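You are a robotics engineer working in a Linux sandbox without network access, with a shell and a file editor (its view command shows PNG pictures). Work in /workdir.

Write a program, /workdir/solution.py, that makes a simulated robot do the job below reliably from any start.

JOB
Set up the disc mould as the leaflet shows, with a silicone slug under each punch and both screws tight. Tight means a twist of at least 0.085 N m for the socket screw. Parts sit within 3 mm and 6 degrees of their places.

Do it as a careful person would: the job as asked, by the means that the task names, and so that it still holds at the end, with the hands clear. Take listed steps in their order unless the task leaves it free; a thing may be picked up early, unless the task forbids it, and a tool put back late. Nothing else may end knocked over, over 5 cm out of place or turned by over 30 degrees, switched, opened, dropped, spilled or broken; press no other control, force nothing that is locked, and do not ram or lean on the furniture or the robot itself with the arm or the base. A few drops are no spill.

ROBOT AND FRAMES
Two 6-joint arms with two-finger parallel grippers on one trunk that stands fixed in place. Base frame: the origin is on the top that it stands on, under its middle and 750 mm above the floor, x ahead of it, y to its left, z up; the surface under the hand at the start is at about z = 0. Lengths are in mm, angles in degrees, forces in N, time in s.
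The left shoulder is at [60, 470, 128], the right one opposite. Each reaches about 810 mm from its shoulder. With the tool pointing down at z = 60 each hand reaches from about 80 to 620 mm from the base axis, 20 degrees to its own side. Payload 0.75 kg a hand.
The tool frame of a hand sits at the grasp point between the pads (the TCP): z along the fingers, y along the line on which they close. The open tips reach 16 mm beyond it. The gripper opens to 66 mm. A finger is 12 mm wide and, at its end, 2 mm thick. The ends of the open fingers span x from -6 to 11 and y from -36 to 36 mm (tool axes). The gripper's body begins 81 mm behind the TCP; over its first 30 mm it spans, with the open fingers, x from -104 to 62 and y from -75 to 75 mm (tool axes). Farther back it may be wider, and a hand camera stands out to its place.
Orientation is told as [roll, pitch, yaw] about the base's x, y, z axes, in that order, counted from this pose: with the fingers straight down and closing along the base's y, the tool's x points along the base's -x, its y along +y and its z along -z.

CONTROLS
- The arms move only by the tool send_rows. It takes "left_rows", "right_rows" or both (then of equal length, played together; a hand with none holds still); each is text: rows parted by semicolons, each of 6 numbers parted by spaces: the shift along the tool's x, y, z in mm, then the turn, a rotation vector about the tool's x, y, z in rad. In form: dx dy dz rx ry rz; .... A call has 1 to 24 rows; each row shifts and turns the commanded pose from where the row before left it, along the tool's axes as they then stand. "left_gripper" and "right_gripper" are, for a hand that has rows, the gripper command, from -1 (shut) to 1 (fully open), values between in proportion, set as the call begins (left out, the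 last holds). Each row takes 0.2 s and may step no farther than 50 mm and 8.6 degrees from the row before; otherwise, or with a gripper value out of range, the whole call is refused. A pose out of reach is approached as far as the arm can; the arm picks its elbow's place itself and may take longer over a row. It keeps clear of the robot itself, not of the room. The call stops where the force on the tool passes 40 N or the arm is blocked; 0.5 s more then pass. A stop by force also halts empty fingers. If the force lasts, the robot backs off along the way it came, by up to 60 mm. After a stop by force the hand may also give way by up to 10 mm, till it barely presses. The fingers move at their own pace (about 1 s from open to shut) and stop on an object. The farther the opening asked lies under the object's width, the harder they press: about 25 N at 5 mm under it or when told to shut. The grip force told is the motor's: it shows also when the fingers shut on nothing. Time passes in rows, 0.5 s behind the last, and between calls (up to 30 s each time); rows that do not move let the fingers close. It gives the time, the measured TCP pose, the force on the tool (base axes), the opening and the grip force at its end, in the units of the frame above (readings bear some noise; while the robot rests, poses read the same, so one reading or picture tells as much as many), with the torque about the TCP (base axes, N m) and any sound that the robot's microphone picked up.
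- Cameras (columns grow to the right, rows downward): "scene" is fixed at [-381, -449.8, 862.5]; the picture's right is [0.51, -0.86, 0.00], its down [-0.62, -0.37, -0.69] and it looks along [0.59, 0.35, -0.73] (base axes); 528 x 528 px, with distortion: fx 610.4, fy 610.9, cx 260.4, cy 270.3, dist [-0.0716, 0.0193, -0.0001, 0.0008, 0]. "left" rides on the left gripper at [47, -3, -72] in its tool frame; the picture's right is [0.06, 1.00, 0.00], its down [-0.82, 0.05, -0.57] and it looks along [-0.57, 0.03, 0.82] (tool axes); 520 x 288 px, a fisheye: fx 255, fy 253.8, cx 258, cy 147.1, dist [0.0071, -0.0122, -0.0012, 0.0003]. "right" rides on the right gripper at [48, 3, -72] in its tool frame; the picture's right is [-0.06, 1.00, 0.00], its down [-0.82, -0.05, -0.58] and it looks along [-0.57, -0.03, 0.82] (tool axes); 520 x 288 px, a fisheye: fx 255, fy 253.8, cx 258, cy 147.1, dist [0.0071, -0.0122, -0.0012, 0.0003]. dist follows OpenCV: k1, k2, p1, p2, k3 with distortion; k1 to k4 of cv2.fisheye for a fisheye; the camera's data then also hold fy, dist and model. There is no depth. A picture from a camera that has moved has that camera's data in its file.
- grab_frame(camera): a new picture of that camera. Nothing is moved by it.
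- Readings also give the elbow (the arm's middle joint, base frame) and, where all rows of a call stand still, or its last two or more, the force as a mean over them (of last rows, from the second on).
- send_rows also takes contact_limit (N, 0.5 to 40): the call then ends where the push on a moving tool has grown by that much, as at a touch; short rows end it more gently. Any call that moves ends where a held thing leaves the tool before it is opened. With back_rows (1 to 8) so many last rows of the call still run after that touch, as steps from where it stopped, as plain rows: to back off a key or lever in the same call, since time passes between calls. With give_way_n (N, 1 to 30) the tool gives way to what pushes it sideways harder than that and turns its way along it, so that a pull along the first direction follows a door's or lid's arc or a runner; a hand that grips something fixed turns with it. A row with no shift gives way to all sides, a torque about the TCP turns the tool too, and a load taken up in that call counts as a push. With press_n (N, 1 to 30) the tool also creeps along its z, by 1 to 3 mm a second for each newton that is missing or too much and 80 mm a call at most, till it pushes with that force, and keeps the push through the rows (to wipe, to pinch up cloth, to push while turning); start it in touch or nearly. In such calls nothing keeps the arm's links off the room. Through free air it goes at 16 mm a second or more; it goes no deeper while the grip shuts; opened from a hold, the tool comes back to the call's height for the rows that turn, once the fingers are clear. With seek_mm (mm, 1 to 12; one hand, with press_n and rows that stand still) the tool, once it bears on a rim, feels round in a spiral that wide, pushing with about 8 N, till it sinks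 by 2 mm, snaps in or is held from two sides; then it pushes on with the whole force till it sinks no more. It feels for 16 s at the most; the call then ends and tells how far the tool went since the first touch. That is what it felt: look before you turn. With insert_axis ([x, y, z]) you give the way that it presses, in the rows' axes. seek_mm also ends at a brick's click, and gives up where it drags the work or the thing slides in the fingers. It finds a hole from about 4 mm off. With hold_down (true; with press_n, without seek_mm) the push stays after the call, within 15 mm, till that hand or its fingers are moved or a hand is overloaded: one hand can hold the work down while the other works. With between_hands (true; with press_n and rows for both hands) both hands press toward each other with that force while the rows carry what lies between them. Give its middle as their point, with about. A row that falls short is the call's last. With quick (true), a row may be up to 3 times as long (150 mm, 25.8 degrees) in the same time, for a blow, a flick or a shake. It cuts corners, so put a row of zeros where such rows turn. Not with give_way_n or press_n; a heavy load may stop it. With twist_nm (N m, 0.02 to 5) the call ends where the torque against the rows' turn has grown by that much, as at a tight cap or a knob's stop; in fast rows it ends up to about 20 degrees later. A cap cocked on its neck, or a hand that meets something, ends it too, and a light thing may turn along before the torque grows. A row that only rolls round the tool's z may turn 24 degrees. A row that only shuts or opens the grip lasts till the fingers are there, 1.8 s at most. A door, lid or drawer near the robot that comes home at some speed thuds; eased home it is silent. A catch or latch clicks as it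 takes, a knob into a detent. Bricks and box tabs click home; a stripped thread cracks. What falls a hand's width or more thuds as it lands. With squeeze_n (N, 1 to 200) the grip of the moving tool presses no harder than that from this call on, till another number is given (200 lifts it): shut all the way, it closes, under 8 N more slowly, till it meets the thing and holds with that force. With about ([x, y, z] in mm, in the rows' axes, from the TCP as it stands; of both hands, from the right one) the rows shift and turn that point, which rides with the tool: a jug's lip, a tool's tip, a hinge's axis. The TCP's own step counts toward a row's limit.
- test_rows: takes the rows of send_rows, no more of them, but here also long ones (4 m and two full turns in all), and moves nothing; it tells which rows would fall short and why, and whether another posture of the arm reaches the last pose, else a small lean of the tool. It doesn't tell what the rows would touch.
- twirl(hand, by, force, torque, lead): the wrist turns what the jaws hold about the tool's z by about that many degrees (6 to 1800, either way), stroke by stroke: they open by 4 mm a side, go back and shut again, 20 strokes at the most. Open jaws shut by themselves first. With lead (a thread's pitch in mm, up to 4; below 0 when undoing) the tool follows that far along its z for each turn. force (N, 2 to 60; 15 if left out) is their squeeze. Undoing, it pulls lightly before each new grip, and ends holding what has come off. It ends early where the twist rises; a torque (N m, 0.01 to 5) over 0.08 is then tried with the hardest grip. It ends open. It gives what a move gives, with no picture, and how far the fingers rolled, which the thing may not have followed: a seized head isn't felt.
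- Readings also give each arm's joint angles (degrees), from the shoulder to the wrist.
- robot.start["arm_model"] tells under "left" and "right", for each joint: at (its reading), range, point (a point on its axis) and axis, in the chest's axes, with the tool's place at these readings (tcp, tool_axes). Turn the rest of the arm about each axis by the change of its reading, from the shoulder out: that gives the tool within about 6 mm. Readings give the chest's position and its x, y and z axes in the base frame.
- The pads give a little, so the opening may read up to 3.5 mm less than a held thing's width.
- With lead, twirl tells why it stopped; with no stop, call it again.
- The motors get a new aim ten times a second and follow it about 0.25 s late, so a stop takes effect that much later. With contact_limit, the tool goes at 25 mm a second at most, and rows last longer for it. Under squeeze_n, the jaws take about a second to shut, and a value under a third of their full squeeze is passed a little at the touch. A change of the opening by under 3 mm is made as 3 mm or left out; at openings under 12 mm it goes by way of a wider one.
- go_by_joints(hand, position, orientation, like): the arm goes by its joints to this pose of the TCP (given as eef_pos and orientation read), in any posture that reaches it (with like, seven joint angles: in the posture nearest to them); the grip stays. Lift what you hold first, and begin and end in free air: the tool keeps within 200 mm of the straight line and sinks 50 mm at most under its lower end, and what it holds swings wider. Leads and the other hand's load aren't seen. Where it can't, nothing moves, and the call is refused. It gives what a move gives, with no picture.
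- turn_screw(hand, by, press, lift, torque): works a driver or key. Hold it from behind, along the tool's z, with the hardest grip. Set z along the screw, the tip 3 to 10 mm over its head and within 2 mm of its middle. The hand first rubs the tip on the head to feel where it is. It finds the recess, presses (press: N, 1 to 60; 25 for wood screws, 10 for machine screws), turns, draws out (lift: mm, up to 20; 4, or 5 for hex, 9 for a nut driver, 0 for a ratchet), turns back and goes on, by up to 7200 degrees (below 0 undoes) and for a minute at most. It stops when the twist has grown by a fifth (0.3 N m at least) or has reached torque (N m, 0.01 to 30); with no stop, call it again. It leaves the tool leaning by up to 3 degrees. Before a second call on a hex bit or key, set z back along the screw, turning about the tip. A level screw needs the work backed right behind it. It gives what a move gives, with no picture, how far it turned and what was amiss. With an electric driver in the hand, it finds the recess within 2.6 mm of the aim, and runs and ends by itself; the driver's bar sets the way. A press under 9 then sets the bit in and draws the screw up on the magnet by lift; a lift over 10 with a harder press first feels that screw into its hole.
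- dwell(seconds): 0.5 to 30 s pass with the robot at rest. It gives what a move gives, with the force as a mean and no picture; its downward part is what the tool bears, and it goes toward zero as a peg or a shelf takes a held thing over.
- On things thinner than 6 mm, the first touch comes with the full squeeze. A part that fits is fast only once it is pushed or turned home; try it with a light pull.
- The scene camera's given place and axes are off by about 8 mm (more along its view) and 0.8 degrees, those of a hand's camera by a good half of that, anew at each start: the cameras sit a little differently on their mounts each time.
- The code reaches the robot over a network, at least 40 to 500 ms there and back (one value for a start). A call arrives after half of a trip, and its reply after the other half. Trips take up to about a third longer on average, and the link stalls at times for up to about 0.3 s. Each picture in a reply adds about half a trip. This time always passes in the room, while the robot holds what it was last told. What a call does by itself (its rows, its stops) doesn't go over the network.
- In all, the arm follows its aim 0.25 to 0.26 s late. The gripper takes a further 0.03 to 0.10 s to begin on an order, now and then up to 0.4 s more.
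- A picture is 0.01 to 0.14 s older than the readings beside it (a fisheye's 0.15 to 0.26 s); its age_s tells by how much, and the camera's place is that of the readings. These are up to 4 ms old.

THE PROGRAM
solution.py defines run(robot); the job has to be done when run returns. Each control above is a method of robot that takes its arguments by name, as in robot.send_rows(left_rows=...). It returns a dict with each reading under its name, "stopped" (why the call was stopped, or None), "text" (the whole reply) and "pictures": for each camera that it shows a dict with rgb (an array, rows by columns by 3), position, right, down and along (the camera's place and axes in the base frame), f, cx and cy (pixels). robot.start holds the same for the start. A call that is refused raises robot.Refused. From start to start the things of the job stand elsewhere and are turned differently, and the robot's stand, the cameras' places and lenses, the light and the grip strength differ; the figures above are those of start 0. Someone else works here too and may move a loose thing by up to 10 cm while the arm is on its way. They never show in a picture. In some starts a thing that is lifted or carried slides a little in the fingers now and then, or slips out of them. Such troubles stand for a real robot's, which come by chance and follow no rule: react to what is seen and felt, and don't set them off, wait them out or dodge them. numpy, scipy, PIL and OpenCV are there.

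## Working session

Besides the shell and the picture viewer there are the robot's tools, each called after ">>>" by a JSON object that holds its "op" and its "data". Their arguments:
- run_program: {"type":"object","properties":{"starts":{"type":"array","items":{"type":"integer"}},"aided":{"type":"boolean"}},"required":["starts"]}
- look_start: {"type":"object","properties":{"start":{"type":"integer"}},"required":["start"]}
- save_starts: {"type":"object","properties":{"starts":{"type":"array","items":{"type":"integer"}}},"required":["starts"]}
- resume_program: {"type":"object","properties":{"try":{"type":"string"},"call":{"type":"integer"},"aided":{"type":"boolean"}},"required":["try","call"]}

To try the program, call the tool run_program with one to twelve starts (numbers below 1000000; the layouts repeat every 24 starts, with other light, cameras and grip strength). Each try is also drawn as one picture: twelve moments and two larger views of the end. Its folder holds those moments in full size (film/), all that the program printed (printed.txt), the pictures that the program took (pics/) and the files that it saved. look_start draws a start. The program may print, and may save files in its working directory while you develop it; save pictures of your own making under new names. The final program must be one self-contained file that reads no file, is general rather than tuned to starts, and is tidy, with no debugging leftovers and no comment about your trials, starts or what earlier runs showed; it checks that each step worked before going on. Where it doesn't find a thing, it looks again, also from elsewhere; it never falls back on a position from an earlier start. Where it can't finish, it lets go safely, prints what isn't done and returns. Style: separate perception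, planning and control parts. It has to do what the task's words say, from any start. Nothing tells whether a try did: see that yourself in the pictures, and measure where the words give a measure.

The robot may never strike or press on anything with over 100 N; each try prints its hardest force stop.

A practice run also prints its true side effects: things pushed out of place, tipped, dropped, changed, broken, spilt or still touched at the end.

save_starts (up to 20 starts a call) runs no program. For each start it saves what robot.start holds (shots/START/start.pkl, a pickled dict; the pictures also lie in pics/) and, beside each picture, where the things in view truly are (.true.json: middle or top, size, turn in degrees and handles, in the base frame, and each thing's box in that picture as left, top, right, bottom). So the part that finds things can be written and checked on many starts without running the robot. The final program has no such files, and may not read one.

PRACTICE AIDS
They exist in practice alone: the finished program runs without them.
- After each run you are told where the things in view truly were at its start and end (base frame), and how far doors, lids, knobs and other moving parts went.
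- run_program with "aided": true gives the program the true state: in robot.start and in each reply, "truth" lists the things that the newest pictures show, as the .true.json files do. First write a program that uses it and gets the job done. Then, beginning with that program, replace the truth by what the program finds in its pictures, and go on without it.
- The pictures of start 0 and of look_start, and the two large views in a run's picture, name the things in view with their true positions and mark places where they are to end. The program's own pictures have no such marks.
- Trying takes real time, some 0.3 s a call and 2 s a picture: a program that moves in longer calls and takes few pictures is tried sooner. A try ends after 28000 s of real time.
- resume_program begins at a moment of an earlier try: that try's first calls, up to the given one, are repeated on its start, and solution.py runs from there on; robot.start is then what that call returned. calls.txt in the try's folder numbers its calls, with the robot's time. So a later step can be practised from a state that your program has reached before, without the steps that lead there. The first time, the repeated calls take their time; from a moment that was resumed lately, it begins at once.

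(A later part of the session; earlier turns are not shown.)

```bash
cd /workdir && cat src/30_kin.py src/32_plan.py src/50_hand.py
```

```text
# ======================================================================================================
# Planning: kinematics
# ======================================================================================================

SIDES = ("left", "right")
WAIST, SHOULDER, ELBOW, FOREARM, PITCH, ROLL = np.eye(6)


class Arm:
    """Kinematics of one arm. Joints, in degrees: waist, shoulder, elbow, forearm roll, wrist pitch, wrist roll."""

    UPPER = np.array([59.55, 0.0, 300.0])
    FOREARM = 300.0
    HAND = 199.7
    LOW = np.array([-170.0, -100.0, 22.0, -100.0, 12.0, -171.0])
    HIGH = np.array([170.0, 66.0, 165.0, 100.0, 122.0, 171.0])

    def __init__(self, side):
        self.sign = 1 if side == "right" else -1
        self.shoulder = np.array([60.0, -470.0 * self.sign, 128.0])

    def chain(self, joints):
        """The joints' axes, a point on each, and the tool's pose."""
        s = self.sign
        local_axes = ((0, 0, s), (0, 1, 0), (0, 1, 0), (s, 0, 0), (0, 1, 0), (s, 0, 0))
        links = ((0, 0, 0), self.UPPER, (self.FOREARM, 0, 0), (0, 0, 0), (0, 0, 0), (self.HAND, 0, 0))
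        rotation, point, axes, points = np.eye(3), self.shoulder, [], []
        for angle, axis, link in zip(np.radians(joints - np.array([0, 0, 90, 0, 0, 0])), local_axes, links):
            axes.append(rotation @ axis)
            points.append(point)
            rotation = rotation @ turn(np.multiply(axis, angle))
            point = point + rotation @ link
        return np.array(axes), np.array(points), pose(point, rotation @ turn((0, np.pi / 2, 0)))

    def tool(self, joints):
        return self.chain(joints)[2]

    def jacobian(self, joints, point=None):
        """Shift of a point on the tool and turn of the tool, per degree of each joint."""
        axes, points, tool = self.chain(joints)
        point = tool[:3, 3] if point is None else point
        return np.radians(np.vstack([np.cross(axes, point - points).T, axes.T]))

    def joints(self, tool):
        """Joints for a tool pose, with the elbow up and the wrist bent down; stretched where out of reach."""
        wrist = tool[:3, 3] - self.HAND * tool[:3, 2] - self.shoulder
        azimuth = np.arctan2(wrist[1], wrist[0])
        upper, span = norm(self.UPPER), norm(wrist)
        at_shoulder = np.arccos(np.clip((upper ** 2 + span ** 2 - self.FOREARM ** 2) / (2 * upper * span), -1, 1))
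        at_elbow = np.arccos(np.clip((upper ** 2 + self.FOREARM ** 2 - span ** 2) / (2 * upper * self.FOREARM), -1, 1))
        crank = np.arctan2(self.UPPER[0], self.UPPER[2])
        shoulder = np.pi / 2 - np.arcsin(wrist[2] / span) - at_shoulder - crank
        elbow = np.pi - at_elbow + crank
        forearm = turn(UP * azimuth) @ turn((0, shoulder + elbow - np.pi / 2, 0))
        m = forearm.T @ tool[:3, :3] @ turn((0, -np.pi / 2, 0))
        wrist_joints = (self.sign * np.arctan2(m[1, 0], -m[2, 0]), np.arccos(np.clip(m[0, 0], -1, 1)),
                        self.sign * np.arctan2(m[0, 1], m[0, 2]))
        return np.degrees(np.r_[self.sign * azimuth, shoulder, elbow, wrist_joints])

    def margin(self, joints):
        """Degrees to the nearest joint limit."""
        return min((joints - self.LOW).min(), (self.HIGH - joints).min())

    def overhang(self, joints):
        """How far the top of the upper arm leans out behind the shoulder, away from the bench's middle."""
        return -self.UPPER[2] * np.sin(np.radians(joints[1])) * np.sin(np.radians(joints[0]))

    def between(self, start, end, pace=38.0):
        """Joints on the way from start to end, near enough to each other for one row each, slower at both ends."""
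        samples = [self.tool(start + (end - start) * share) for share in np.linspace(0, 1, 5)]
        gaps = np.array([pose_gap(a, b) for a, b in zip(samples, samples[1:])])
        count = int(4 * max(norm(gaps[:, :3], axis=1).max(), 290 * norm(gaps[:, 3:], axis=1).max()) / pace) + 1
        shares = np.r_[0.4, np.arange(1, count), count - 0.4, count] / count
        return [start + (end - start) * share for share in shares]


def tool_at(place, heading, lean=0.0):
    """The tool's pose with its camera facing this way, and its fingers leaning forward; in degrees."""
    return pose(place, turn(UP * np.radians(heading)) @ turn((0, -np.radians(lean), 0)) @ TOOL_DOWN)


# ======================================================================================================
# Planning: clearances and paths
# ======================================================================================================

# Balls (x, y, z, radius) that cover the gripper, in the tool's frame; a finger's y counts from the half opening.
FINGER_BALLS = np.array([(0.5, 1, 14.5, 1.8), (6.5, 1, 14.5, 1.8), (-1, 2.5, 8, 3), (7, 2.5, 8, 3), (-3, 4.5, 0, 4.5),
                         (7, 4.5, 0, 4.5), (-5, 7, -10, 7), (8, 7, -10, 7), (-9, 11, -25, 11), (8, 11, -25, 11),
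                         (-12, 13, -45, 16), (12, 13, -45, 16), (0, 13, -62, 20)], float)
BODY_BALLS = np.array([(0, y, -85, 26) for y in (-62, -31, 0, 31, 62)]
                      + [(x, y, z, 30) for x, z in ((-95, -117), (-68, -122)) for y in (-10, 10)]
                      + [(-35, 0, -115, 32), (48, 0, -82, 19), (0, 0, -120, 40), (0, 0, -160, 40), (0, 0, -200, 42)], float)
LINK_RADIUS = 38.0
MOST_OVERHANG = {"left": 150.0, "right": 48.0}

MAST = (Thing(Round("mast", "grey", ((51.0, 0.0, 42.0), (37.0, 42.0, 102.0))), pose()),
        Thing(Round("pole", "grey", ((21.0, 0.0, 600.0),)), pose((-3, 0, 95), turn((0, np.radians(-18), 0)))))
ARM_FOOT = Round("arm's foot", "black", ((100.0, 0.0, 20.0), (58.0, 20.0, 85.0), (45.0, 85.0, 150.0)))


class Space:
    """The room that one hand has among obstacles, with its fingers so far open and perhaps a thing in them."""

    def __init__(self, side, obstacles, opening, held=None):
        self.side, self.arm = side, Arm(side)
        self.obstacles = [*obstacles, *MAST, Thing(ARM_FOOT, pose(self.arm.shoulder * (1, 1, 0)))]
        fingers = FINGER_BALLS + (0, opening / 2, 0, 0)
        self.balls = np.vstack([fingers, fingers * (1, -1, 1, 1), BODY_BALLS])
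        if held is not None:
            skin = carry(held.pose, held.shape.skin())
            self.balls = np.vstack([self.balls, np.c_[skin, np.full(len(skin), 4.0)]])

    def clearance(self, postures):
        """For each posture, the least gap to anything. Past a joint limit it is below zero."""
        centres, limits = [], []
        for joints in postures:
            _, points, tool = self.arm.chain(joints)
            forearm = points[2] + np.linspace(0, 0.85, 6)[:, None] * (points[4] - points[2])
            centres.append(np.vstack([carry(tool, self.balls[:, :3]), forearm]))
            limits.append(min(5 * self.arm.margin(joints), MOST_OVERHANG[self.side] - self.arm.overhang(joints)))
        centres, radii = np.array(centres), np.r_[self.balls[:, 3], np.full(6, LINK_RADIUS)]
        gaps = np.where(radii > 10, centres[..., 2], np.inf)
        flat = centres.reshape(-1, 3)
        for thing in self.obstacles:
            gaps = np.minimum(gaps, thing.shape.distance(carry(inv(thing.pose), flat)).reshape(gaps.shape))
        limits = np.array(limits)
        return np.minimum((gaps - radii).min(1), np.where(limits < 0, limits, np.inf))

    def postures(self, tools):
        """Joints for tool poses, and their clearances; out of reach they are far below zero."""
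        postures = [self.arm.joints(tool) for tool in tools]
        reached = [norm(pose_gap(self.arm.tool(joints), tool)[:3]) < 0.5 for joints, tool in zip(postures, tools)]
        return np.array(postures), np.where(reached, self.clearance(postures), -100.0)

    def passable(self, start, end, slack):
        """Whether the way keeps its distance; near its ends, as much as these ends have will do."""
        count = int(np.abs((end - start) / (3, 3, 3, 8, 6, 10)).max()) + 3
        gaps = self.clearance(np.linspace(start, end, count))
        steps = np.arange(count)
        return np.all(gaps >= np.minimum(slack, np.minimum(gaps[0] + 2 * steps, gaps[-1] + 2 * steps[::-1]) - 1.5))

    def stations(self, start, end):
        """Postures that a path from start to end may go by, the shortest detours first."""
        over = [self.arm.joints(shifted(self.arm.tool(joints), shift + UP * rise))
                for joints in (start, (start + end) / 2, end) for rise in (35, 80, 130)
                for shift in [0 * UP, *ring(0, 0, 0, 0.8 * rise, 6)[0]]]
        high = [np.array([waist, shoulder, elbow, 0, pitch, roll])
                for waist in (start[0], (start[0] + end[0]) / 2, end[0], 40, 65)
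                for shoulder, elbow, pitch in ((-8, 100, 105), (-8, 85, 110), (5, 85, 100))
                for roll in (start[5], (start[5] + end[5]) / 2, end[5])]
        options = np.array(over + high)
        options = options[self.clearance(options) > 20]
        return sorted(options, key=lambda via: effort(start, via) + effort(via, end))

    def path(self, start, end):
        """Stations in joint space after the start."""
        for slack in (20.0, 8.0):
            if self.passable(start, end, slack):
                return [end]
            stations = self.stations(start, end)
            outward, inward = [], []
            for via in stations:
                leaves, arrives = self.passable(start, via, slack), self.passable(via, end, slack)
                if leaves and arrives:
                    return [via, end]
                outward += [via] * bool(leaves)
                inward += [via] * bool(arrives)
            for first, second in sorted(itertools.product(outward[:12], inward[:12]), key=lambda pair: effort(*pair)):
                if self.passable(first, second, slack):
                    return [first, second, end]
        raise Trouble(f"the {self.side} arm finds no free way")


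def effort(start, end):
    return norm((end - start) * (1, 1, 1, 0.4, 0.5, 0.15))


# ======================================================================================================
# Planning: grasps, strokes and views
# ======================================================================================================

@dataclass(frozen=True)
class Handling:
    """How a kind of part is taken. Heights count from the part's foot."""
    side: str        # the hand that is tried first
    tips: float      # the height at which the fingertips grip
    width: float     # the part's width there
    opening: float   # the fingers' opening while they come down around it
    rise: float      # how far it is lifted straight up
    squeeze: float = 200.0
    lean: float = 0.0


HANDLING = {
    INSERT: Handling("left", 24.0, 25.0, 44.0, 45.0),
    RETAINER: Handling("left", 3.5, 50.0, 66.0, 50.0),
    PRESS_PLATE: Handling("left", 3.5, 50.0, 66.0, 50.0),
    SCREW: Handling("right", 18.5, 9.5, 26.0, 30.0),
    SLUG: Handling("right", 6.5, 16.5, 34.0, 40.0, squeeze=200.0),
    PUNCH: Handling("right", 15.0, 24.5, 42.0, 40.0),
    PILLAR: Handling("right", 63.0, 12.0, 30.0, 36.0),
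    THERMOMETER: Handling("right", 35.0, 30.0, 48.0, 36.0, lean=20.0),
}
LEANS = (0, 8, 16, 24, 32, -8, -16, -24, -32)
HOVER = 26.0
SCREW_HOME, SCREW_PITCH, SCREW_GRIP, TURNING_OPENING = 20.0, 1.0, 21.6, 18.0


@dataclass(frozen=True)
class Seat:
    """A part's place in the bolster's frame, with the heights of its foot at the hole's rim and at home."""
    shape: object
    place: tuple
    rim: float
    home: float
    fall: float = 0.0   # how far above home the fingers have to let go

    def at(self, height):
        return flat_pose(*self.place, 0, height)

    def opens_in(self, member):
        """Whether the hole's rim lies in the top of this member of the mould."""
        rim = carry(inv(member.pose), [(*self.place, self.rim)])
        return abs(rim[0, 2] - member.shape.height) < 1 and member.shape.distance(rim)[0] < 1


@dataclass(frozen=True)
class Grasp:
    """The heading is counted from the part's own yaw if it is a plate."""
    part: Thing
    side: str
    lean: float
    heading: float

    def tool(self, part_pose):
        own = yaw_of(part_pose) if isinstance(self.part.shape, Block) else 0.0
        return grasp_pose(self.part.shape, part_pose, own + self.heading, self.lean)


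def grasp_pose(shape, part, heading, lean):
    """The tool's pose that grips an upright part."""
    return tool_at(part[:3, 3] + UP * HANDLING[shape].tips, heading, lean) @ pose(-PINCH)


def strain(space, tool, rises):
    """How ill a tool pose, and the way up from it, suits the arm; infinite where it will not do."""
    postures, gaps = space.postures([shifted(tool, UP * rise) for rise in rises])
    if gaps.min() < 0.5 or np.abs(np.diff(postures, axis=0)).max() > 60:
        return np.inf
    waist, shoulder, elbow, forearm, pitch, roll = postures[0]
    return (20 / (gaps.min() + 1) + (forearm / 25) ** 2 + abs(roll) / 70 + (max(50 - elbow, 0) / 12) ** 2
            + (max(40 - pitch, 0) / 12) ** 2 + 4 / (1 + min(space.arm.margin(joints) for joints in postures)))


def seat_strain(side, obstacles, seat, mould, tool_part, turns):
    """The strain and the turn of the easiest way to hold a part, which has this pose in the hand, into its seat."""
    space = Space(side, obstacles, min(HANDLING[seat.shape].width + 8, 66))
    depth, goal = seat.rim - seat.home - seat.fall, mould @ seat.at(seat.home + seat.fall)
    return min((strain(space, goal @ flat_pose(0, 0, angle) @ inv(tool_part), (0, depth + 8, depth + HOVER)), angle)
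               for angle in turns)


def turns_for(shape):
    return np.arange(0.0, 360.0, 180.0 if isinstance(shape, Block) else 15.0)


def plan_grasp(bench, seat):
    """The easiest grasp on any spare part that also suits the seat. Keeps off the hex key if it can."""
    shape, handling = seat.shape, HANDLING[seat.shape]
    for side, key in itertools.product(sorted(SIDES, key=lambda side: side != handling.side), (bench.key, None)):
        best = (np.inf, None)
        for lean in sorted(LEANS, key=lambda lean: abs(lean - handling.lean)):
            cost = abs(lean - handling.lean) / 6
            if cost < best[0]:
                cost += seat_strain(side, bench.things(), seat, bench.mould.pose, inv(grasp_pose(shape, pose(), 0, lean)),
                                    turns_for(shape))[0]
            for part in bench.spares(shape) if cost < best[0] else ():
                space = Space(side, bench.things(without=part) + [key] * bool(key), handling.opening)
                for grasp in (Grasp(part, side, lean, heading) for heading in turns_for(shape)):
                    total = cost + strain(space, grasp.tool(bench.pose_of(part)), (0, 12, HOVER, handling.rise))
                    best = min(best, (total, grasp), key=lambda option: option[0])
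        if best[1]:
            return best[1]
    raise Trouble(f"no grasp suits the {shape.name}")


def turning_pose(axis, height, heading):
    """The tool's pose with the fingertips around a screw's head."""
    return tool_at((*axis[:2], height), heading) @ pose((1, 0, 0) - PINCH)


def plan_strokes(obstacles, axis, height, opening):
    """The arm, and the first and the last heading, of the longest clockwise stroke around a screw."""
    options = []
    for side in SIDES:
        space = Space(side, obstacles, opening)
        reach = axis[:2] - space.arm.shoulder[:2]
        headings = np.degrees(np.arctan2(reach[1], reach[0])) + np.arange(-150.0, 151.0, 10.0)
        postures, low = space.postures([turning_pose(axis, height + 4, heading) for heading in headings])
        _, high = space.postures([turning_pose(axis, height + HOVER, heading) for heading in headings])
        for free, run in itertools.groupby(range(len(headings)), lambda k: low[k] > 3.5 and high[k] > 8):
            run = list(run)
            if free and len(run) > 8:
                spare = max(1, (len(run) - 25) // 2)
                first, last = headings[run[-1 - spare]], headings[run[spare]]
                options.append((first - last - 8 * max(60 - postures[0][2], 0) - norm(reach) / 10, side, first, last))
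    if not options:
        raise Trouble("there is no room to turn the screw")
    return max(options)[1:]


PARK = np.array([35.0, -8.0, 100.0, 0.0, 112.0, 0.0])
NEAR_VIEW, FAR_VIEW = np.array([0, -8, 105, 0, 112, 0.0]), np.array([0, 6, 83, 0, 103, 0.0])
SURVEY = {"left": [NEAR_VIEW + WAIST * waist for waist in (35, 62, 87, 112)]
          + [FAR_VIEW + WAIST * waist for waist in (96, 81, 66, 51)],
          "right": [NEAR_VIEW + WAIST * waist for waist in (10, 35, 65, 95)]
          + [FAR_VIEW + WAIST * waist for waist in (90, 74, 58, 42)]}


def views_of(arm, place):
    """Tool poses that show a place on the bench from near by, and from different sides."""
    reach = place[:2] - arm.shoulder[:2]
    outward, bearing = np.r_[reach / norm(reach), 0], np.degrees(np.arctan2(reach[1], reach[0]))
    return [tool_at(place * (1, 1, 0) - back * outward + height * UP, bearing + aside * arm.sign, lean)
            for aside, back, height, lean in ((0, 60, 140, 0), (-50, 40, 120, 0), (45, 30, 120, 5), (0, 70, 110, 20))]


# ======================================================================================================
# Control: one hand
# ======================================================================================================

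class Bump(Trouble):
    """A move was stopped."""


def read_pose(reply, side):
    angles = Rotation.from_euler("xyz", reply[f"{side}_orientation"], degrees=True)
    return pose(reply[f"{side}_eef_pos"], angles.as_matrix() @ TOOL_DOWN)


def rows_text(rows):
    return "; ".join(" ".join(f"{value:.5f}" for value in row) for row in rows)


class Hand:
    """Takes a hand to true poses. Its commands lead the soft joints by their sag and their friction."""

    FRICTION = np.array([0.17, 0.7, 0.33, 0.2, 0.25, 0.2])
    ROWS_PER_CALL = 24

    def __init__(self, robot, side, calibration):
        self.robot, self.side, self.calibration = robot, side, calibration
        self.arm = calibration.arms[side]
        self.reply = robot.start
        self.command = read_pose(self.reply, side)
        self.heading = np.zeros(6)
        self.trim = np.zeros(6)

    @property
    def joints(self):
        return self.arm.joints(read_pose(self.reply, self.side))

    @property
    def tool(self):
        return self.calibration.tool(self.side, self.joints)

    @property
    def opening(self):
        return self.reply[f"{self.side}_finger_gap"]

    @property
    def force(self):
        return np.array(self.reply[f"{self.side}_ft_force"])

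    def lead(self, joints):
        _, points, _ = self.arm.chain(joints)
        reach = norm((points[4] - points[1])[:2]) / 450
        return np.array([0, -0.9 * reach, -0.47, 0, -0.15, 0]) + self.trim + self.FRICTION * self.heading

    def send(self, rows, opening=None, **options):
        """Sends rows. Returns why they were stopped, if they were."""
        if opening is not None:
            options[f"{self.side}_gripper"] = float(np.clip(opening / 33 - 1, -1, 1))
        for first in range(0, len(rows), self.ROWS_PER_CALL):
            part = rows[first:first + self.ROWS_PER_CALL]
            self.reply = self.robot.send_rows(**{f"{self.side}_rows": rows_text(part)}, **options)
            for row in part:
                self.command = self.command @ step_pose(row)
            if self.reply["stopped"] or "press_n" in options:
                self.command = read_pose(self.reply, self.side)
            if self.reply["stopped"]:
                return self.reply["stopped"]
        return None

    def regain_step(self):
        """Sets the commanded pose anew, since a sum of rows drifts. The hand has to be in free air."""
        self.trim[:], self.heading[:] = 0, 0
        self.command = self.arm.tool(self.joints + self.lead(self.joints))
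        angles = Rotation.from_matrix(self.command[:3, :3] @ TOOL_DOWN).as_euler("xyz", degrees=True)
        self.reply = self.robot.go_by_joints(hand=self.side, position=self.command[:3, 3].tolist(),
                                             orientation=angles.tolist(), like=self.reply[f"{self.side}_joint angles"])

    def rows_along(self, path, stretch=1):
        """Rows that take the joint readings along a path."""
        rows, before, command = [], self.joints, self.command
        for joints in path:
            moves = np.abs(joints - before) > 0.04
            self.heading = np.where(moves, np.sign(joints - before), self.heading)
            before = np.where(moves, joints, before)
            after = self.arm.tool(joints + self.lead(joints))
            step = step_of(inv(command) @ after)
            count = int(max(norm(step[:3]) / 48, norm(step[3:]) / 0.147) / stretch) + 1
            between = [command @ step_pose(step * k / count) for k in range(count + 1)]
            rows += [step_of(inv(a) @ b) for a, b in zip(between, between[1:])]
            command = after
        return rows

    def move(self, rows):
        stopped = self.send(rows)
        if stopped:
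            raise Bump(f"the {self.side} arm was stopped: {stopped}")

    def spin(self, path, **options):
        """Follows a path of long rolls. Returns why it was stopped, if it was."""
        return self.send(self.rows_along(path, 3 if options.get("quick") else 1), **options)

    def follow(self, path):
        """Follows a path, and comes to rest."""
        self.move([*self.rows_along(path), np.zeros(6)])

    def swing(self, *stations):
        """Goes through these joint readings in free air."""
        self.regain_step()
        stations = (self.joints,) + stations
        self.follow([joints for a, b in zip(stations, stations[1:]) for joints in self.arm.between(a, b)])

    def line_to(self, target, pace):
        """Joint readings along the straight way to a true pose, so many mm apart."""
        start = self.tool
        step = step_of(inv(start) @ target)
        count = int(max(norm(step[:3]), 200 * norm(step[3:])) / pace) + 1
        return [self.calibration.joints(self.side, start @ step_pose(step * (k + 1) / count)) for k in range(count)]

    def slide(self, target, pace=12.0):
        self.follow(self.line_to(target, pace))

    def rise(self, height):
        self.slide(shifted(self.tool, UP * height), 8)

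    def settle(self, target, tolerance=0.6, point=(0, 0, 0), tries=6):
        """Corrects in free air until a point of the tool is where the true pose puts it. Returns what it misses by."""
        goal = self.calibration.joints(self.side, target)
        for attempt in range(tries + 1):
            miss = norm(carry(self.tool, point) - carry(target, point))
            if miss < tolerance or attempt == tries:
                return miss
            error = goal - self.joints
            self.trim += np.where(error * self.heading > 0, 0.8, 0.4) * np.clip(error, -0.7, 0.7)
            self.follow([goal])

    def nudge(self, *turns):
        """Turns the joints' commands by these degrees, one row each. The other joints keep theirs, and stay stuck."""
        aim, commands = self.arm.joints(self.command), [self.command]
        for change in turns:
            heading = np.where(np.abs(change) > 1e-6, np.sign(change), self.heading)
            aim = aim + change + 0.8 * self.FRICTION * (heading - self.heading)
            self.heading = heading
            commands.append(self.arm.tool(aim))
        self.move([step_of(inv(a) @ b) for a, b in zip(commands, commands[1:])])

    def set_opening(self, opening, **options):
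        self.send(np.zeros((1, 6)), opening, **options)

    def look(self):
        data = self.robot.grab_frame(camera=self.side)["pictures"][self.side]
        picture = Picture(data, self.side, self.joints, self.opening)
        if self.side in self.calibration.mounts:
            picture.mask_fingers(self.calibration.mount(self.side))
        return picture
```

```bash
cd /workdir && cat src/52_insert.py src/60_fitter.py src/70_job.py
```

```text
# ======================================================================================================
# Control: setting a held part into a hole
# ======================================================================================================

class Probe:
    """Fine moves of a held part's foot, made with as few joints as will do.

    The force readings are too rough for light parts. A touch shows instead as a lag: the foot stays behind its
    command, and the soft arm presses with about 1.5 N for each millimetre of it. Sideways the wrist gives easily,
    so a chamfer guides the part.
    """

    TOUCH = 3.0
    ENTRY = 2.6
    MOST_FORCE = 10.0

    def __init__(self, hand, held):
        self.hand, self.held = hand, held
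        self.free_lag = self.lag

    @property
    def pose(self):
        return self.hand.tool @ self.held.pose

    @property
    def height(self):
        return self.pose[2, 3]

    @property
    def lag(self):
        hand = self.hand
        return carry(hand.arm.tool(hand.joints) - hand.command, self.held.place)[2]

    @property
    def slopes(self):
        return self.hand.arm.jacobian(self.hand.arm.joints(self.hand.tool), self.pose[:3, 3])

    def bears(self, lag):
        """Whether the foot stays so far behind, or the force on it is more than friction accounts for."""
        return self.lag - self.free_lag > lag or self.hand.force[2] > self.MOST_FORCE

    def back_off(self):
        """Lifts the foot clear, by the shoulder alone."""
        height = self.height + 5
        for _ in range(8):
            if self.height > height:
                break
            self.hand.nudge(SHOULDER * 5 / self.slopes[2, 1])

    def enter(self, goal):
        """Comes down by the shoulder while waist and wrist steer. Tells whether the foot went in at the goal pose."""
        joints, axes = ([0, 1, 4, 5], [0, 1, 2, 5]) if isinstance(self.held.shape, Block) else ([0, 1, 4], [0, 1, 2])
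        self.free_lag, tolerance = np.inf, 0.6
        for _ in range(36):
            before, slopes = self.height, self.slopes
            gap = before - goal[2, 3]
            if gap < -self.ENTRY:
                return True
            if gap < 1.5 and not np.isfinite(self.free_lag):
                self.free_lag = self.lag
            if self.bears(self.TOUCH if gap < 1.5 else 2 * self.TOUCH):
                return False
            steer = np.zeros(6)
            steer[joints] = np.linalg.solve(slopes[np.ix_(axes, joints)], pose_gap(goal, self.pose)[axes])
            steer[1] = 0
            miss = norm((slopes @ steer)[[0, 1, 5]] * (1, 1, 65 * (len(axes) > 3)))
            steers = miss > (0.4 if gap > 0.8 else 1.1)
            waits = gap < 4 and miss > tolerance and steers
            tolerance += 0.12 * waits
            down = 0 if waits else np.clip(gap - 2.5, 1.7, 3)
            self.hand.nudge(np.clip(0.6 * steer, -0.8, 0.8) * steers - SHOULDER * down / slopes[2, 1])
            note('     gap %.1f miss %.1f down %.1f lag %.1f' % (gap, miss, down, self.lag - self.free_lag), (self.pose - goal)[:3, 3], self.hand.force[2])  #DEV
            if down and goal[2, 3] + 0.8 < self.height < before - 0.8:
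                self.free_lag = self.lag
        return False

    def sink(self, height):
        """Goes straight down to a height, or until it bears on something."""
        for _ in range(40):
            if self.height < height or self.bears(self.TOUCH + 1):
                break
            self.hand.nudge(np.linalg.solve(self.slopes, np.r_[0, 0, -2.2, 0, 0, 0]))
        note('     sunk %.1f lag %.1f' % (self.height - height, self.lag - self.free_lag), self.hand.force[2])  #DEV

    def wiggle(self, radius, twist):
        """Leans round a circle by waist and wrist, and twists to and fro by some degrees."""
        slopes = self.slopes
        across, along = radius / norm(slopes[:2, 0]), radius / norm(slopes[:2, 4])
        offsets = [np.sin(angle / 4) * (WAIST * across * np.cos(angle) + PITCH * along * np.sin(angle)
                                        + ROLL * twist * np.sin(1.5 * angle)) for angle in np.linspace(0, 4 * np.pi, 17)]
        self.hand.nudge(*np.diff(offsets, axis=0))


# ======================================================================================================
# Control: looking round, taking, setting in, tightening
# ======================================================================================================

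class Moved(Trouble):
    """A thing is not where it was seen before."""


class Askew(Trouble):
    """A part cannot be set in as it is held."""


def mount_of(start, side):
    """The camera's pose on the gripper as the robot tells it."""
    data = start["pictures"][side]
    axes = Rotation.from_matrix(np.c_[data["right"], data["down"], data["along"]]).as_matrix()
    return inv(read_pose(start, side)) @ pose(data["position"], axes)


class Fitter:
    """Both hands at work on the bench."""

    # Where the foot is aimed, from the hole as seen, at one attempt after another.
    AIMS = ((0, 0), (0, 0), *ring(0, 0, 0, 1.2, 4)[0][:, :2], (0, 0), *ring(0, 0, 0, 2.2, 6)[0][:, :2])

    def __init__(self, robot):
        self.start = robot.start
        self.calibration = Calibration({side: Arm(side) for side in SIDES})
        self.hands = {side: Hand(robot, side, self.calibration) for side in SIDES}
        self.bench = Bench(self.calibration)
        self.at_work = None
        self.held = None
        self.taken_from = None

    def use(self, side):
        """The hand of this side, with the other one out of its way."""
        if self.at_work and self.at_work.side != side:
            self.park()
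        self.at_work = self.hands[side]
        return self.at_work

    def space(self):
        return Space(self.at_work.side, self.bench.things(), self.at_work.opening, self.held)

    def travel(self, tool):
        hand = self.at_work
        path = self.space().path(hand.arm.joints(hand.tool), hand.arm.joints(tool))
        hand.swing(*[self.calibration.joints(hand.side, hand.arm.tool(joints)) for joints in path])

    def park(self):
        if self.at_work:
            self.travel(self.at_work.arm.tool(PARK))
            self.at_work = None

    def look_from(self, side, tools):
        """Pictures from those of these poses that are free."""
        hand, pictures = self.use(side), []
        if hand.opening < 60:
            self.travel(hand.arm.tool(NEAR_VIEW + WAIST * np.clip(hand.joints[0], 20, 90)))
            hand.set_opening(66)
        for tool, gap in zip(tools, self.space().postures(tools)[1]):
            if gap > 22:
                self.travel(tool)
                pictures.append(hand.look())
        return pictures

    def look_over(self, side, shift=0.0):
        """Pictures of all the bench that one hand can see."""
        return self.look_from(side, [self.hands[side].arm.tool(joints + WAIST * shift) for joints in SURVEY[side]])

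    def look_at(self, side, place):
        return self.look_from(side, views_of(self.hands[side].arm, place))

    def survey(self):
        """Calibrates the arms and finds everything."""
        bench, pictures = self.bench, {}
        for hand in self.hands.values():
            hand.swing(PARK)
        for side in SIDES:
            pictures[side] = self.look_over(side)
            self.calibration.set_mount(side, *fit_mount(pictures[side], mount_of(self.start, side)))
            for picture in pictures[side]:
                picture.mask_fingers(self.calibration.mount(side))
        for shift in (8, -8, None):
            if bench.find_mould(pictures["left"] + pictures["right"]):
                break
            if shift is None:
                raise Trouble("the bolster is not in sight")
            for side in SIDES:
                pictures[side] += self.look_over(side, shift)
        bench.find_rack(pictures["right"])
        bench.find_leaflet(pictures["left"] + pictures["right"])
        for side in SIDES[::-1]:
            close = self.look_at(side, bench.mould.place)
            bench.learn_from(bench.mould, close + pictures[side])
            pictures[side] += close
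        if bench.rack:
            bench.learn_from(bench.rack, pictures["right"])
        for shape in (RETAINER, PRESS_PLATE):
            bench.find_parts(shape, 1, pictures["left"])
            for plate in bench.spares(shape):
                bench.learn_from(plate, pictures["left"])
        bench.find_leaflet(pictures["left"] + pictures["right"])
        bench.find_key(pictures["right"])
        for shape in (INSERT, PUNCH, SLUG):
            bench.find_parts(shape, len(POCKETS), pictures[HANDLING[shape].side])

    def search(self, shape, count):
        """Looks over the bench again for the parts of a shape, from elsewhere if that shows none."""
        bench, first = self.bench, HANDLING[shape].side
        for side, shift in ((first, 0), (first, 9), *((side, 0) for side in SIDES if side != first)):
            pictures = self.look_over(side, shift)
            if any(member.shape is shape for member in bench.racked):
                bench.find_rack(pictures)
            else:
                bench.find_parts(shape, count, pictures)
            if bench.spares(shape):
                return
        raise Trouble(f"no {shape.name} is in sight")

    def search_mould(self):
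        """Looks for the mould with an empty hand, while the other keeps what it holds."""
        held, carrier = self.held, self.at_work
        self.park()
        self.held = None
        found = any(self.bench.find_mould_again(self.look_over(side, shift))
                    for side in SIDES if not (held and side == carrier.side) for shift in (0, 9))
        if held:
            self.use(carrier.side)
            self.held = held
        if not found:
            raise Trouble("the mould is not in sight")

    def take(self, seat):
        """Takes a part for a seat and lifts it."""
        bench, shape, handling = self.bench, seat.shape, HANDLING[seat.shape]
        grasp = plan_grasp(bench, seat)
        hand, part = self.use(grasp.side), grasp.part
        over = shape.height - handling.tips
        note(' take', shape.name, grasp.side, grasp.lean, grasp.heading, bench.pose_of(part)[:3, 3])  #DEV
        hand.set_opening(handling.opening)
        self.travel(shifted(grasp.tool(bench.pose_of(part)), UP * (over + HOVER)))
        seen = bench.see_spare(hand.look(), part)
        if seen is not None:
            hand.slide(shifted(grasp.tool(seen), UP * (over + 6)))
            seen = bench.see_spare(hand.look(), part, seen)
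        if seen is None:
            raise Moved(f"the {shape.name} is not where it was")
        tool = grasp.tool(seen)
        hand.slide(tool, 6)
        hand.settle(tool, 1.0, PINCH, 4)
        hand.set_opening(0, squeeze_n=handling.squeeze)
        note('  shut', hand.opening, hand.reply[hand.side + '_gripper_force'], pose_gap(hand.tool, tool)[:3])  #DEV
        if not -3.5 < hand.opening - handling.width < 1.5:
            raise Moved(f"the fingers have missed the {shape.name}")
        planned = inv(tool) @ seen
        in_hand = pose((inv(hand.tool) @ seen - planned)[:3, 3] * (1, 0, 1)) @ planned
        self.held, self.taken_from = Held(shape, in_hand, in_hand, planned), seen
        bench.forget(part)
        hand.rise(handling.rise)
        self.see_held(hand.look())

    @property
    def holds(self):
        """Whether the fingers are still on the part."""
        return self.held is not None and self.at_work.opening > HANDLING[self.held.shape].width - 4

    def see_held(self, picture):
        if not self.holds:
            raise Bump(f"the {self.held.shape.name} has slipped out")
        self.bench.see_held(picture, self.held)

    def see_hole(self, seat, mould=None):
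        """Looks at the held part and at the mould. Returns the mould's pose as it suits this seat."""
        bench, hand = self.bench, self.at_work
        picture = hand.look()
        self.see_held(picture)
        blockers = [self.held.seen_from(self.calibration.mount(hand.side))]
        seen = bench.see_holder(picture, bench.mould, blockers, mould)
        if seen is None:
            if mould is None:
                raise Moved("the mould is not where it was")
            return mould
        hole = seat.at(seat.rim)[:3, 3]
        rim = carry(seen, hole)
        for member in bench.mould.members:
            if seat.opens_in(member):
                fit = bench.see_member(picture, seen, member, blockers)
                note('  target %.2f %.2f' % (fit.score, fit.seen), carry(fit.pose @ inv(member.pose), hole) - hole)  #DEV
                rim = carry(seen @ fit.pose @ inv(member.pose), hole)
        level = upright(seen)
        return shifted(level, rim - carry(level, hole))

    def set_in(self, seat):
        """Carries the held part to its seat, feels it in and lets go."""
        bench, hand, held = self.bench, self.at_work, self.held
        cost, angle = seat_strain(hand.side, bench.things(), seat, bench.mould.pose, held.planned, turns_for(seat.shape))
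        if not np.isfinite(cost):
            raise Askew(f"this grasp of the {seat.shape.name} does not suit its seat")

        def tool_over(mould, gap):
            if tilt_of(inv(held.planned) @ held.pose) > 14:
                raise Askew(f"the {seat.shape.name} lies askew in the hand")
            return mould @ seat.at(seat.rim + gap) @ flat_pose(0, 0, angle) @ inv(held.pose)

        flat, over = isinstance(seat.shape, Block), tool_over(bench.mould.pose, HOVER)
        self.travel(self.beside(over) if flat else over)
        mould = self.see_hole(seat)
        if flat:
            hand.slide(tool_over(mould, HOVER))
        probe = Probe(hand, held)
        for aim in self.AIMS:
            hand.slide(tool_over(mould, 10), 8)
            mould = self.see_hole(seat, mould)
            note('  peck', aim, pose_gap(probe.pose, tool_over(mould, 0) @ held.pose) * DEG)  #DEV
            if abs(probe.height - mould[2, 3] - seat.rim - 10) > 5 or tilt_of(probe.pose) > 1.2:
                hand.slide(tool_over(mould, 10), 8)
            if probe.enter(shifted(tool_over(mould, 0) @ held.pose, (*aim, 0))):
                break
            probe.back_off()
        else:
            raise Askew(f"the {seat.shape.name} does not go in")
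        bottom = mould[2, 3] + seat.home + seat.fall
        probe.sink(bottom - 2)
        for radius in (2.0, 4.0, 4.0):
            if probe.height > bottom + (3.5 if seat.shape is SCREW else 1.5):
                probe.wiggle(radius, 1.0 if flat else 4.0)
                probe.sink(bottom - 2)
        note('  sunk to %.1f' % (probe.height - mould[2, 3]))  #DEV
        self.let_go()

    def beside(self, tool):
        """A pose next to this one, which shows what a held plate hides, and how high a part stands."""
        options = [shifted(tool, tool[:3, 1] * shift) for shift in (-52, 52)]
        return options[np.argmax(self.space().postures(options)[1])]

    def let_go(self):
        hand, shape = self.at_work, self.held.shape
        hand.set_opening(HANDLING[shape].width + 8, squeeze_n=200)
        self.held = None
        hand.rise(shape.height - HANDLING[shape].tips + HOVER)

    def put_down(self):
        """Stands the held part on the bench where it was taken from."""
        hand, held = self.at_work, self.held
        place = upright(self.taken_from, 0.0)
        self.travel(shifted(place, UP * HOVER) @ inv(held.planned))
        hand.slide(shifted(place, UP * 9) @ inv(held.planned), 8)
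        probe = Probe(hand, held)
        probe.sink(-3)
        self.bench.loose.append(Thing(held.shape, upright(probe.pose, 0.0)))
        self.let_go()

    def check(self, seat):
        """Looks whether a part is home in its seat, and enters it in the mould if so."""
        bench, hand = self.bench, self.at_work
        member = Thing(seat.shape, seat.at(seat.home))
        bench.mould.members.append(member)
        for k in range(2):
            if k:
                hand.slide(self.beside(hand.tool), 20)
            picture = hand.look()
            mould = bench.see_holder(picture, bench.mould)
            fit = bench.see_member(picture, bench.mould.pose if mould is None else mould, member, rise=5.0)
            note('  check %.2f %.2f' % (fit.score, fit.seen), pose_gap(fit.pose, member.pose) * DEG, true_of(seat, bench))  #DEV

    def see_screw(self, member):
        """The foot of a screw that stands in the mould, were it screwed right down to the bench."""
        picture = self.at_work.look()
        mould = self.bench.see_holder(picture, self.bench.mould)
        if mould is None:
            raise Moved("the mould is not where it was")
        fit = self.bench.see_member(picture, mould, member, rise=1.0)
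        note('  screw %.2f %.2f' % (fit.score, fit.seen), fit.pose[:3, 3] - member.place, member.place[2], true_of(Seat(SCREW, member.place[:2], 0, 0), self.bench))  #DEV
        return carry(mould, fit.pose[:3, 3]) - UP * fit.pose[2, 3]

    def stroke(self, member, foot, first, last, pace, **options):
        """Grips a screw's head, rolls clockwise, opens and rolls back. Returns why the roll was stopped, if it was."""
        hand = self.at_work
        count, start = int((first - last) / pace) + 1, member.place[2]
        end = max(start - SCREW_PITCH * (first - last) / 360, SCREW_HOME)
        tools = [turning_pose(foot, foot[2] + height + SCREW_GRIP, heading)
                 for height, heading in zip(np.linspace(start, end, count + 1), np.linspace(first, last, count + 1))]
        path = np.array([self.calibration.joints(hand.side, tool) for tool in tools])
        hand.slide(tools[0], 5)
        hand.settle(tools[0], 1.0, PINCH, 3)
        hand.set_opening(0)
        gripped = hand.opening, hand.reply[hand.side + '_gripper_force']  #DEV
        stopped = hand.spin(path[1:], **options)
        reached = np.abs(path[:, 5] - hand.joints[5]).argmin()
        note('  stroke', options, gripped, hand.opening, 'lag %.2f' % ((hand.arm.joints(hand.command) - hand.joints)[5] * hand.heading[5]), 'turned %.0f' % abs(hand.joints[5] - path[0, 5]), stopped and stopped[:90])  #DEV
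        member.pose[2, 3] = start + (end - start) * reached / count
        hand.set_opening(TURNING_OPENING)
        hand.spin(path[np.linspace(reached, 0, int(reached * pace / 16) + 2).round().astype(int)][1:], quick=True)
        return stopped

    def tighten(self, member):
        """Runs a screw down with the fingertips, stroke by stroke, and goes on until they slip on its head."""
        bench = self.bench
        axis = carry(bench.mould.pose, member.place)
        side, first, last = plan_strokes(bench.things(without=member), axis, SCREW_HOME + SCREW_GRIP, TURNING_OPENING)
        hand = self.use(side)
        hand.set_opening(TURNING_OPENING, squeeze_n=200)
        note(' turn', side, first, last)  #DEV
        self.travel(turning_pose(axis, member.place[2] + SCREW_GRIP + HOVER, first))

        def relook():
            hand.slide(turning_pose(axis, member.place[2] + SCREW_GRIP + 15, first), 8)
            hand.regain_step()
            return self.see_screw(member)
        foot = self.see_screw(member)
        for count in itertools.count(1):
            self.stroke(member, foot, first, last, 21, quick=True)
            if member.place[2] < SCREW_HOME + 0.1:
                break
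            if count % 5 == 0:
                foot = relook()
        foot = relook()
        for _ in range(5):
            if 'torque' in (self.stroke(member, foot, first, last, 8, twist_nm=0.07) or ''):
                break
        for _ in range(3):
            foot = relook()
            self.stroke(member, foot, first, last, 8)
        relook()
        hand.rise(HOVER)


# ======================================================================================================
# The job
# ======================================================================================================

SEATS = ([Seat(INSERT, place, 28.0, 10.0) for place in POCKETS[::-1]]
         + [Seat(RETAINER, PLATE_MIDDLE, 49.6, 28.0)]
         + [Seat(SCREW, place, 40.0, 26.0) for place in SCREW_HOLES]
         + [Seat(SLUG, place, 49.6, 30.3, fall=14.5) for place in POCKETS]
         + [Seat(PUNCH, place, 49.6, 41.2) for place in POCKETS]
         + [Seat(PILLAR, place, 40.0, 10.0) for place in PILLAR_HOLES]
         + [Seat(PRESS_PLATE, PLATE_MIDDLE, 89.3, 68.0)]
         + [Seat(THERMOMETER, THERMOMETER_HOLE, 28.0, 10.0)])
```

```bash
cd /workdir && cat dev/devlib.py dev/e11.py dev/off.py build.sh; cat tmp/v2.py tmp/v3.py tmp/f1.py
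```

```text
# ---- dev only ----
import pickle
np.set_printoptions(precision=2,suppress=True,linewidth=200)
LOG=[];TXT=[]
def note(*a): TXT.append('%4d '%(LOG[-1]['n'] if LOG else 0)+' '.join(str(x) for x in a))
class Spy:
    def __init__(s,robot): s._r=robot;s.start=robot.start;s.Refused=robot.Refused;s.last=robot.start;s.n=0;s.tag=''
    def __getattr__(s,name):
        f=getattr(s._r,name)
        def g(**k):
            r=f(**k);s.n+=1
            if name=='grab_frame': LOG.append(dict(kind='pic',n=s.n,tag=s.tag,h=k['camera'],r=s.last,pic=r['pictures'][k['camera']],truth=r.get('truth')))
            else:
                rr={a:b for a,b in r.items() if a!='pictures'};LOG.append(dict(kind=name,n=s.n,k=k,r=rr,tag=s.tag))
                if name!='test_rows': s.last=rr
            return r
        return g
def dump(robot,**extra):
    pickle.dump(dict(log=LOG,start=robot.start,**extra),open('log.pkl','wb'));open('notes.txt','w').write('\n'.join(TXT)+'\n')
def tpose(t): return flat_pose(t['centre'][0],t['centre'][1],t['yaw'],t['foot_top_z'][0])
def nominal_mount(start,h):
    p=start['pictures'][h];return inv(read_pose(start,h))@pose(p['position'],Rotation.from_matrix(np.c_[p['right'],p['down'],p['along']]).as_matrix())
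DEG=np.array([1,1,1,57.3,57.3,57.3])
NAMES={'cavity insert':INSERT,'retainer plate':RETAINER,'press plate':PRESS_PLATE,'brass punch':PUNCH,'silicone slug':SLUG,'socket screw':SCREW,'guide pillar':PILLAR,'stem thermometer':THERMOMETER,'mould bolster':BOLSTER}
def true_of(seat,bench):
    T=next((e['truth'] for e in LOG[::-1] if e['kind']=='pic'),None) or [];p=carry(bench.mould.pose,(*seat.place,0))
    return [(t['foot_top_z'],t['tilt'],t['yaw']) for t in T if NAMES.get(t['name']) is seat.shape and norm(t['centre'][:2]-p[:2])<17]
def _fixed():
    d={k:v for k,v in globals().items() if isinstance(v,(Round,Block))}
    d.update({'seat%d'%k:m for k,m in enumerate(SEATS)});return d
CLASSES=lambda:{k:v for k,v in globals().items() if isinstance(v,type) and v.__module__==__name__}
def save_state(F,robot,name):
    ids={id(v):k for k,v in {**_fixed(),**CLASSES()}.items()};ids[id(robot)]='robot'
    class P(pickle.Pickler):
        def persistent_id(s,o): return ids.get(id(o))
    with open(name,'wb') as f:P(f).dump(F)
def load_state(robot,name):
    d={**_fixed(),**CLASSES(),'robot':robot}
    class U(pickle.Unpickler):
        def persistent_load(s,k): return d[k]
    return U(open(name,'rb')).load()
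RESUME=None
def run(robot):
    import traceback
    robot=Spy(robot);F=Fitter(robot)
    def back(seat):
        h=F.at_work
        if h is None: return
        if not F.holds:
            F.held=None;h.set_opening(HANDLING[seat.shape].width+10,squeeze_n=200)
        h.rise(35);h.look()
    try:
        if RESUME: F=load_state(robot,'/workdir/runs/%s/state%d.pkl'%RESUME)
        else: F.survey();note('cal',[F.calibration.errors[h][:8] for h in SIDES]);note([(t.shape.name[:4],t.place[:2].round().tolist()) for t in F.bench.things()])
        for k,seat in enumerate(SEATS):
            if RESUME and k<RESUME[1]: continue
            robot.tag='%d %s'%(k,seat.shape.name);note('==',robot.tag);save_state(F,robot,'state%d.pkl'%k)
            count=sum(s.shape is seat.shape for s in SEATS[k:])
            for attempt in range(4):
                try:
                    if not F.held:
                        if attempt or not F.bench.spares(seat.shape): F.search(seat.shape,count)
                        F.take(seat)
                    F.set_in(seat);F.check(seat);break
                except Trouble as e:
                    note('TROUBLE',type(e).__name__,e);print(robot.tag,str(e)[:70]);back(seat)
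                    if F.held and isinstance(e,Moved): F.search_mould()
                    if F.held and isinstance(e,Askew):
                        if F.taken_from[2,3]>3: raise
                        F.put_down()
                    if 'in sight' in str(e): break
            if k==5:
                for m in [m for m in F.bench.mould.members if m.shape is SCREW]:
                    note('== tighten');save_state(F,robot,'state%d.pkl'%(50+(m.place[0]>0)))
                    try: F.tighten(m)
                    except Trouble as e: note('TROUBLE',e);print('tighten',str(e)[:60]);back(seat)
            if k%3==2: dump(robot,cal=(F.calibration.errors,F.calibration.mounts))
        F.park()
    except Trouble as e: note('END',e);print('END',robot.tag,str(e)[:60])
    except Exception: note(traceback.format_exc());print('CRASH',robot.tag)
    finally: dump(robot,cal=(F.calibration.errors,F.calibration.mounts),B=F.bench.mould and F.bench.mould.pose)
"""offline helpers on top of the src modules"""
import glob,pickle,sys,time
sys.path.insert(0,'/workdir/tmp')
from mont import mont
for f in sorted(glob.glob('/workdir/src/[0-4]*.py')): exec(compile(open(f).read(),f,'exec'))
np.set_printoptions(precision=2,suppress=True,linewidth=200)
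def loadlog(run): return pickle.load(open(f'/workdir/runs/{run}/log.pkl','rb'))
def readpose(r,h): return pose(r[h+'_eef_pos'],Rotation.from_euler('xyz',r[h+'_orientation'],degrees=True).as_matrix()@TOOL_DOWN)
ARMS={h:Arm(h) for h in('left','right')}
def mkpic(e):
    h=e['h'];p=Picture(e['pic'],h,ARMS[h].joints(readpose(e['r'],h)),e['r'][h+'_finger_gap']);p.raw=e['pic']['rgb'];p.tag=e['tag'];return p
def nominal(d,h):
    p=d['start']['pictures'][h];return inv(readpose(d['start'],h))@pose(p['position'],Rotation.from_matrix(np.c_[p['right'],p['down'],p['along']]).as_matrix())
def canvas(p,s=2): return cv2.resize(p.raw[...,::-1].copy(),None,fx=s,fy=s,interpolation=cv2.INTER_CUBIC)
def dots(im,px,s=2,col=(0,255,255)):
    for u in px: cv2.circle(im,(int((u[0]+.5)*s),int((u[1]+.5)*s)),0 if s<4 else 1,col,-1)
    return im
def overlay(p,shape,cp,s=2,im=None,col=(0,255,255),blockers=()):
    return dots(canvas(p,s) if im is None else im,visible_edges(p,shape,cp,blockers)[1],s,col)
def crop(p,cp,shape,half=45,s=4,draw=True,blockers=()):
    c=p.project(carry(cp,[[0,0,shape.height*.7]]))[0];im=overlay(p,shape,cp,s,blockers=blockers) if draw else canvas(p,s)
    return cv2.getRectSubPix(im,(2*half*s,2*half*s),(float(c[0]*s),float(c[1]*s)))
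def alltruth(d):
    T={}
    for t in d['start']['truth']+[t for e in d['log'] for t in (e.get('truth') or [])]: T[(t['name'],tuple(t['centre']))]=t
    return list(T.values())
def tpose(t): return flat_pose(t['centre'][0],t['centre'][1],t['yaw'],t['foot_top_z'][0])
def loadrun(run):
    d=loadlog(run);cal=Calibration(ARMS)
    if 'cal' in d: cal.errors,cal.mounts=d['cal']
    pics=[mkpic(e) for e in d['log'] if e['kind']=='pic']
    for p,e in zip(pics,[e for e in d['log'] if e['kind']=='pic']):
        p.n=e.get('n');p.truth=e.get('truth')
        if p.side in cal.mounts:p.mask_fingers(cal.mount(p.side))
    return d,cal,pics
def load6(run):
    d=loadlog(run);cal=Calibration(ARMS);c,lm=pickle.load(open(f'/workdir/tmp/cal_{run}.pkl','rb'))
    for h in c:cal.errors[h],cal.mounts[h]=c[h]
    pics=[mkpic(e) for e in d['log'] if e['kind']=='pic']
    for p in pics:p.mask_fingers(cal.mount(p.side))
    return d,cal,pics,lm
def rect(p,C,o,ax,ay,xr,yr,s=2,grid=50):
    X,Y=np.meshgrid(np.arange(xr[0],xr[1],1/s),np.arange(yr[1],yr[0],-1/s));W=np.array(o)+X[...,None]*np.array(ax)+Y[...,None]*np.array(ay)
    px=p.project(carry(inv(C),W));im=cv2.remap(p.raw[...,::-1].copy(),px[...,0].astype('f'),px[...,1].astype('f'),1)
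    if grid:
        for x in range(-1000,1000,grid):
            for y in range(-1000,1000,grid):
                u,v=int((x-xr[0])*s),int((yr[1]-y)*s)
                if 0<=u<im.shape[1] and 0<=v<im.shape[0]:cv2.circle(im,(u,v),2 if x and y else 3,(0,255,255) if x and y else (0,0,255),-1)
    return im
#!/bin/bash
# usage: build.sh [dev script]  -> solution.py
cd /workdir
if [ -n "$1" ]; then cat src/[0-8]*.py dev/devlib.py "$1" > solution.py; else cat src/*.py > solution.py; fi
python -m py_compile solution.py && wc -l solution.py
# usage: v2.py RUN n1,n2.. [draw]  : crops with true things overlaid (mould fitted)
exec(open('/workdir/dev/off.py').read())
d,cal,pics=loadrun(sys.argv[1]);ns=list(map(int,sys.argv[2].split(',')))
ims=[]
for p in pics:
    if p.n in ns:
        im=canvas(p,3)[20*3:230*3,150*3:370*3].copy();cv2.putText(im,str(p.n),(5,20),0,.7,(0,255,255),2);ims.append(im)
while len(ims)%3: ims.append(ims[0]*0)
cv2.imwrite('/workdir/tmp/v.png',np.vstack([np.hstack(ims[i:i+3]) for i in range(0,len(ims),3)]))
# usage: v3.py RUN:n,...  zoom on the held part
exec(open('/workdir/dev/off.py').read())
ims=[];cache={}
for a in sys.argv[1].split(','):
    r,n=a.split(':');r=r if '_' in r else '023_start'+r
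    if r not in cache: cache[r]=loadrun(r)
    p=[p for p in cache[r][2] if p.n==int(n)][0];m=cache[r][1].mount(p.side)
    c=p.project(carry(inv(m),[PINCH]))[0];s=5
    im=cv2.getRectSubPix(canvas(p,s),(100*s,100*s),(float(c[0]*s),float((c[1]-12)*s)));cv2.putText(im,a,(5,20),0,.7,(0,255,255),2);ims.append(im)
while len(ims)%4: ims.append(ims[0]*0)
cv2.imwrite('/workdir/tmp/v.png',np.vstack([np.hstack(ims[i:i+4]) for i in range(0,len(ims),4)]))
exec(open('/workdir/dev/off.py').read())
d=loadlog(sys.argv[1]);h=sys.argv[2];a,b=map(int,sys.argv[3:5])
for e in d['log']:
    if a<=e['n']<=b and e['kind']!='pic':
        r=e['r'];T=readpose(r,h);print(e['n'],e['kind'][:4],len(e['k'].get(h+'_rows','').split(';')),T[:3,3],ARMS[h].joints(T).round(1),r[h+'_ft_force'],r[h+'_finger_gap'],(r['stopped'] or '')[:50])
```

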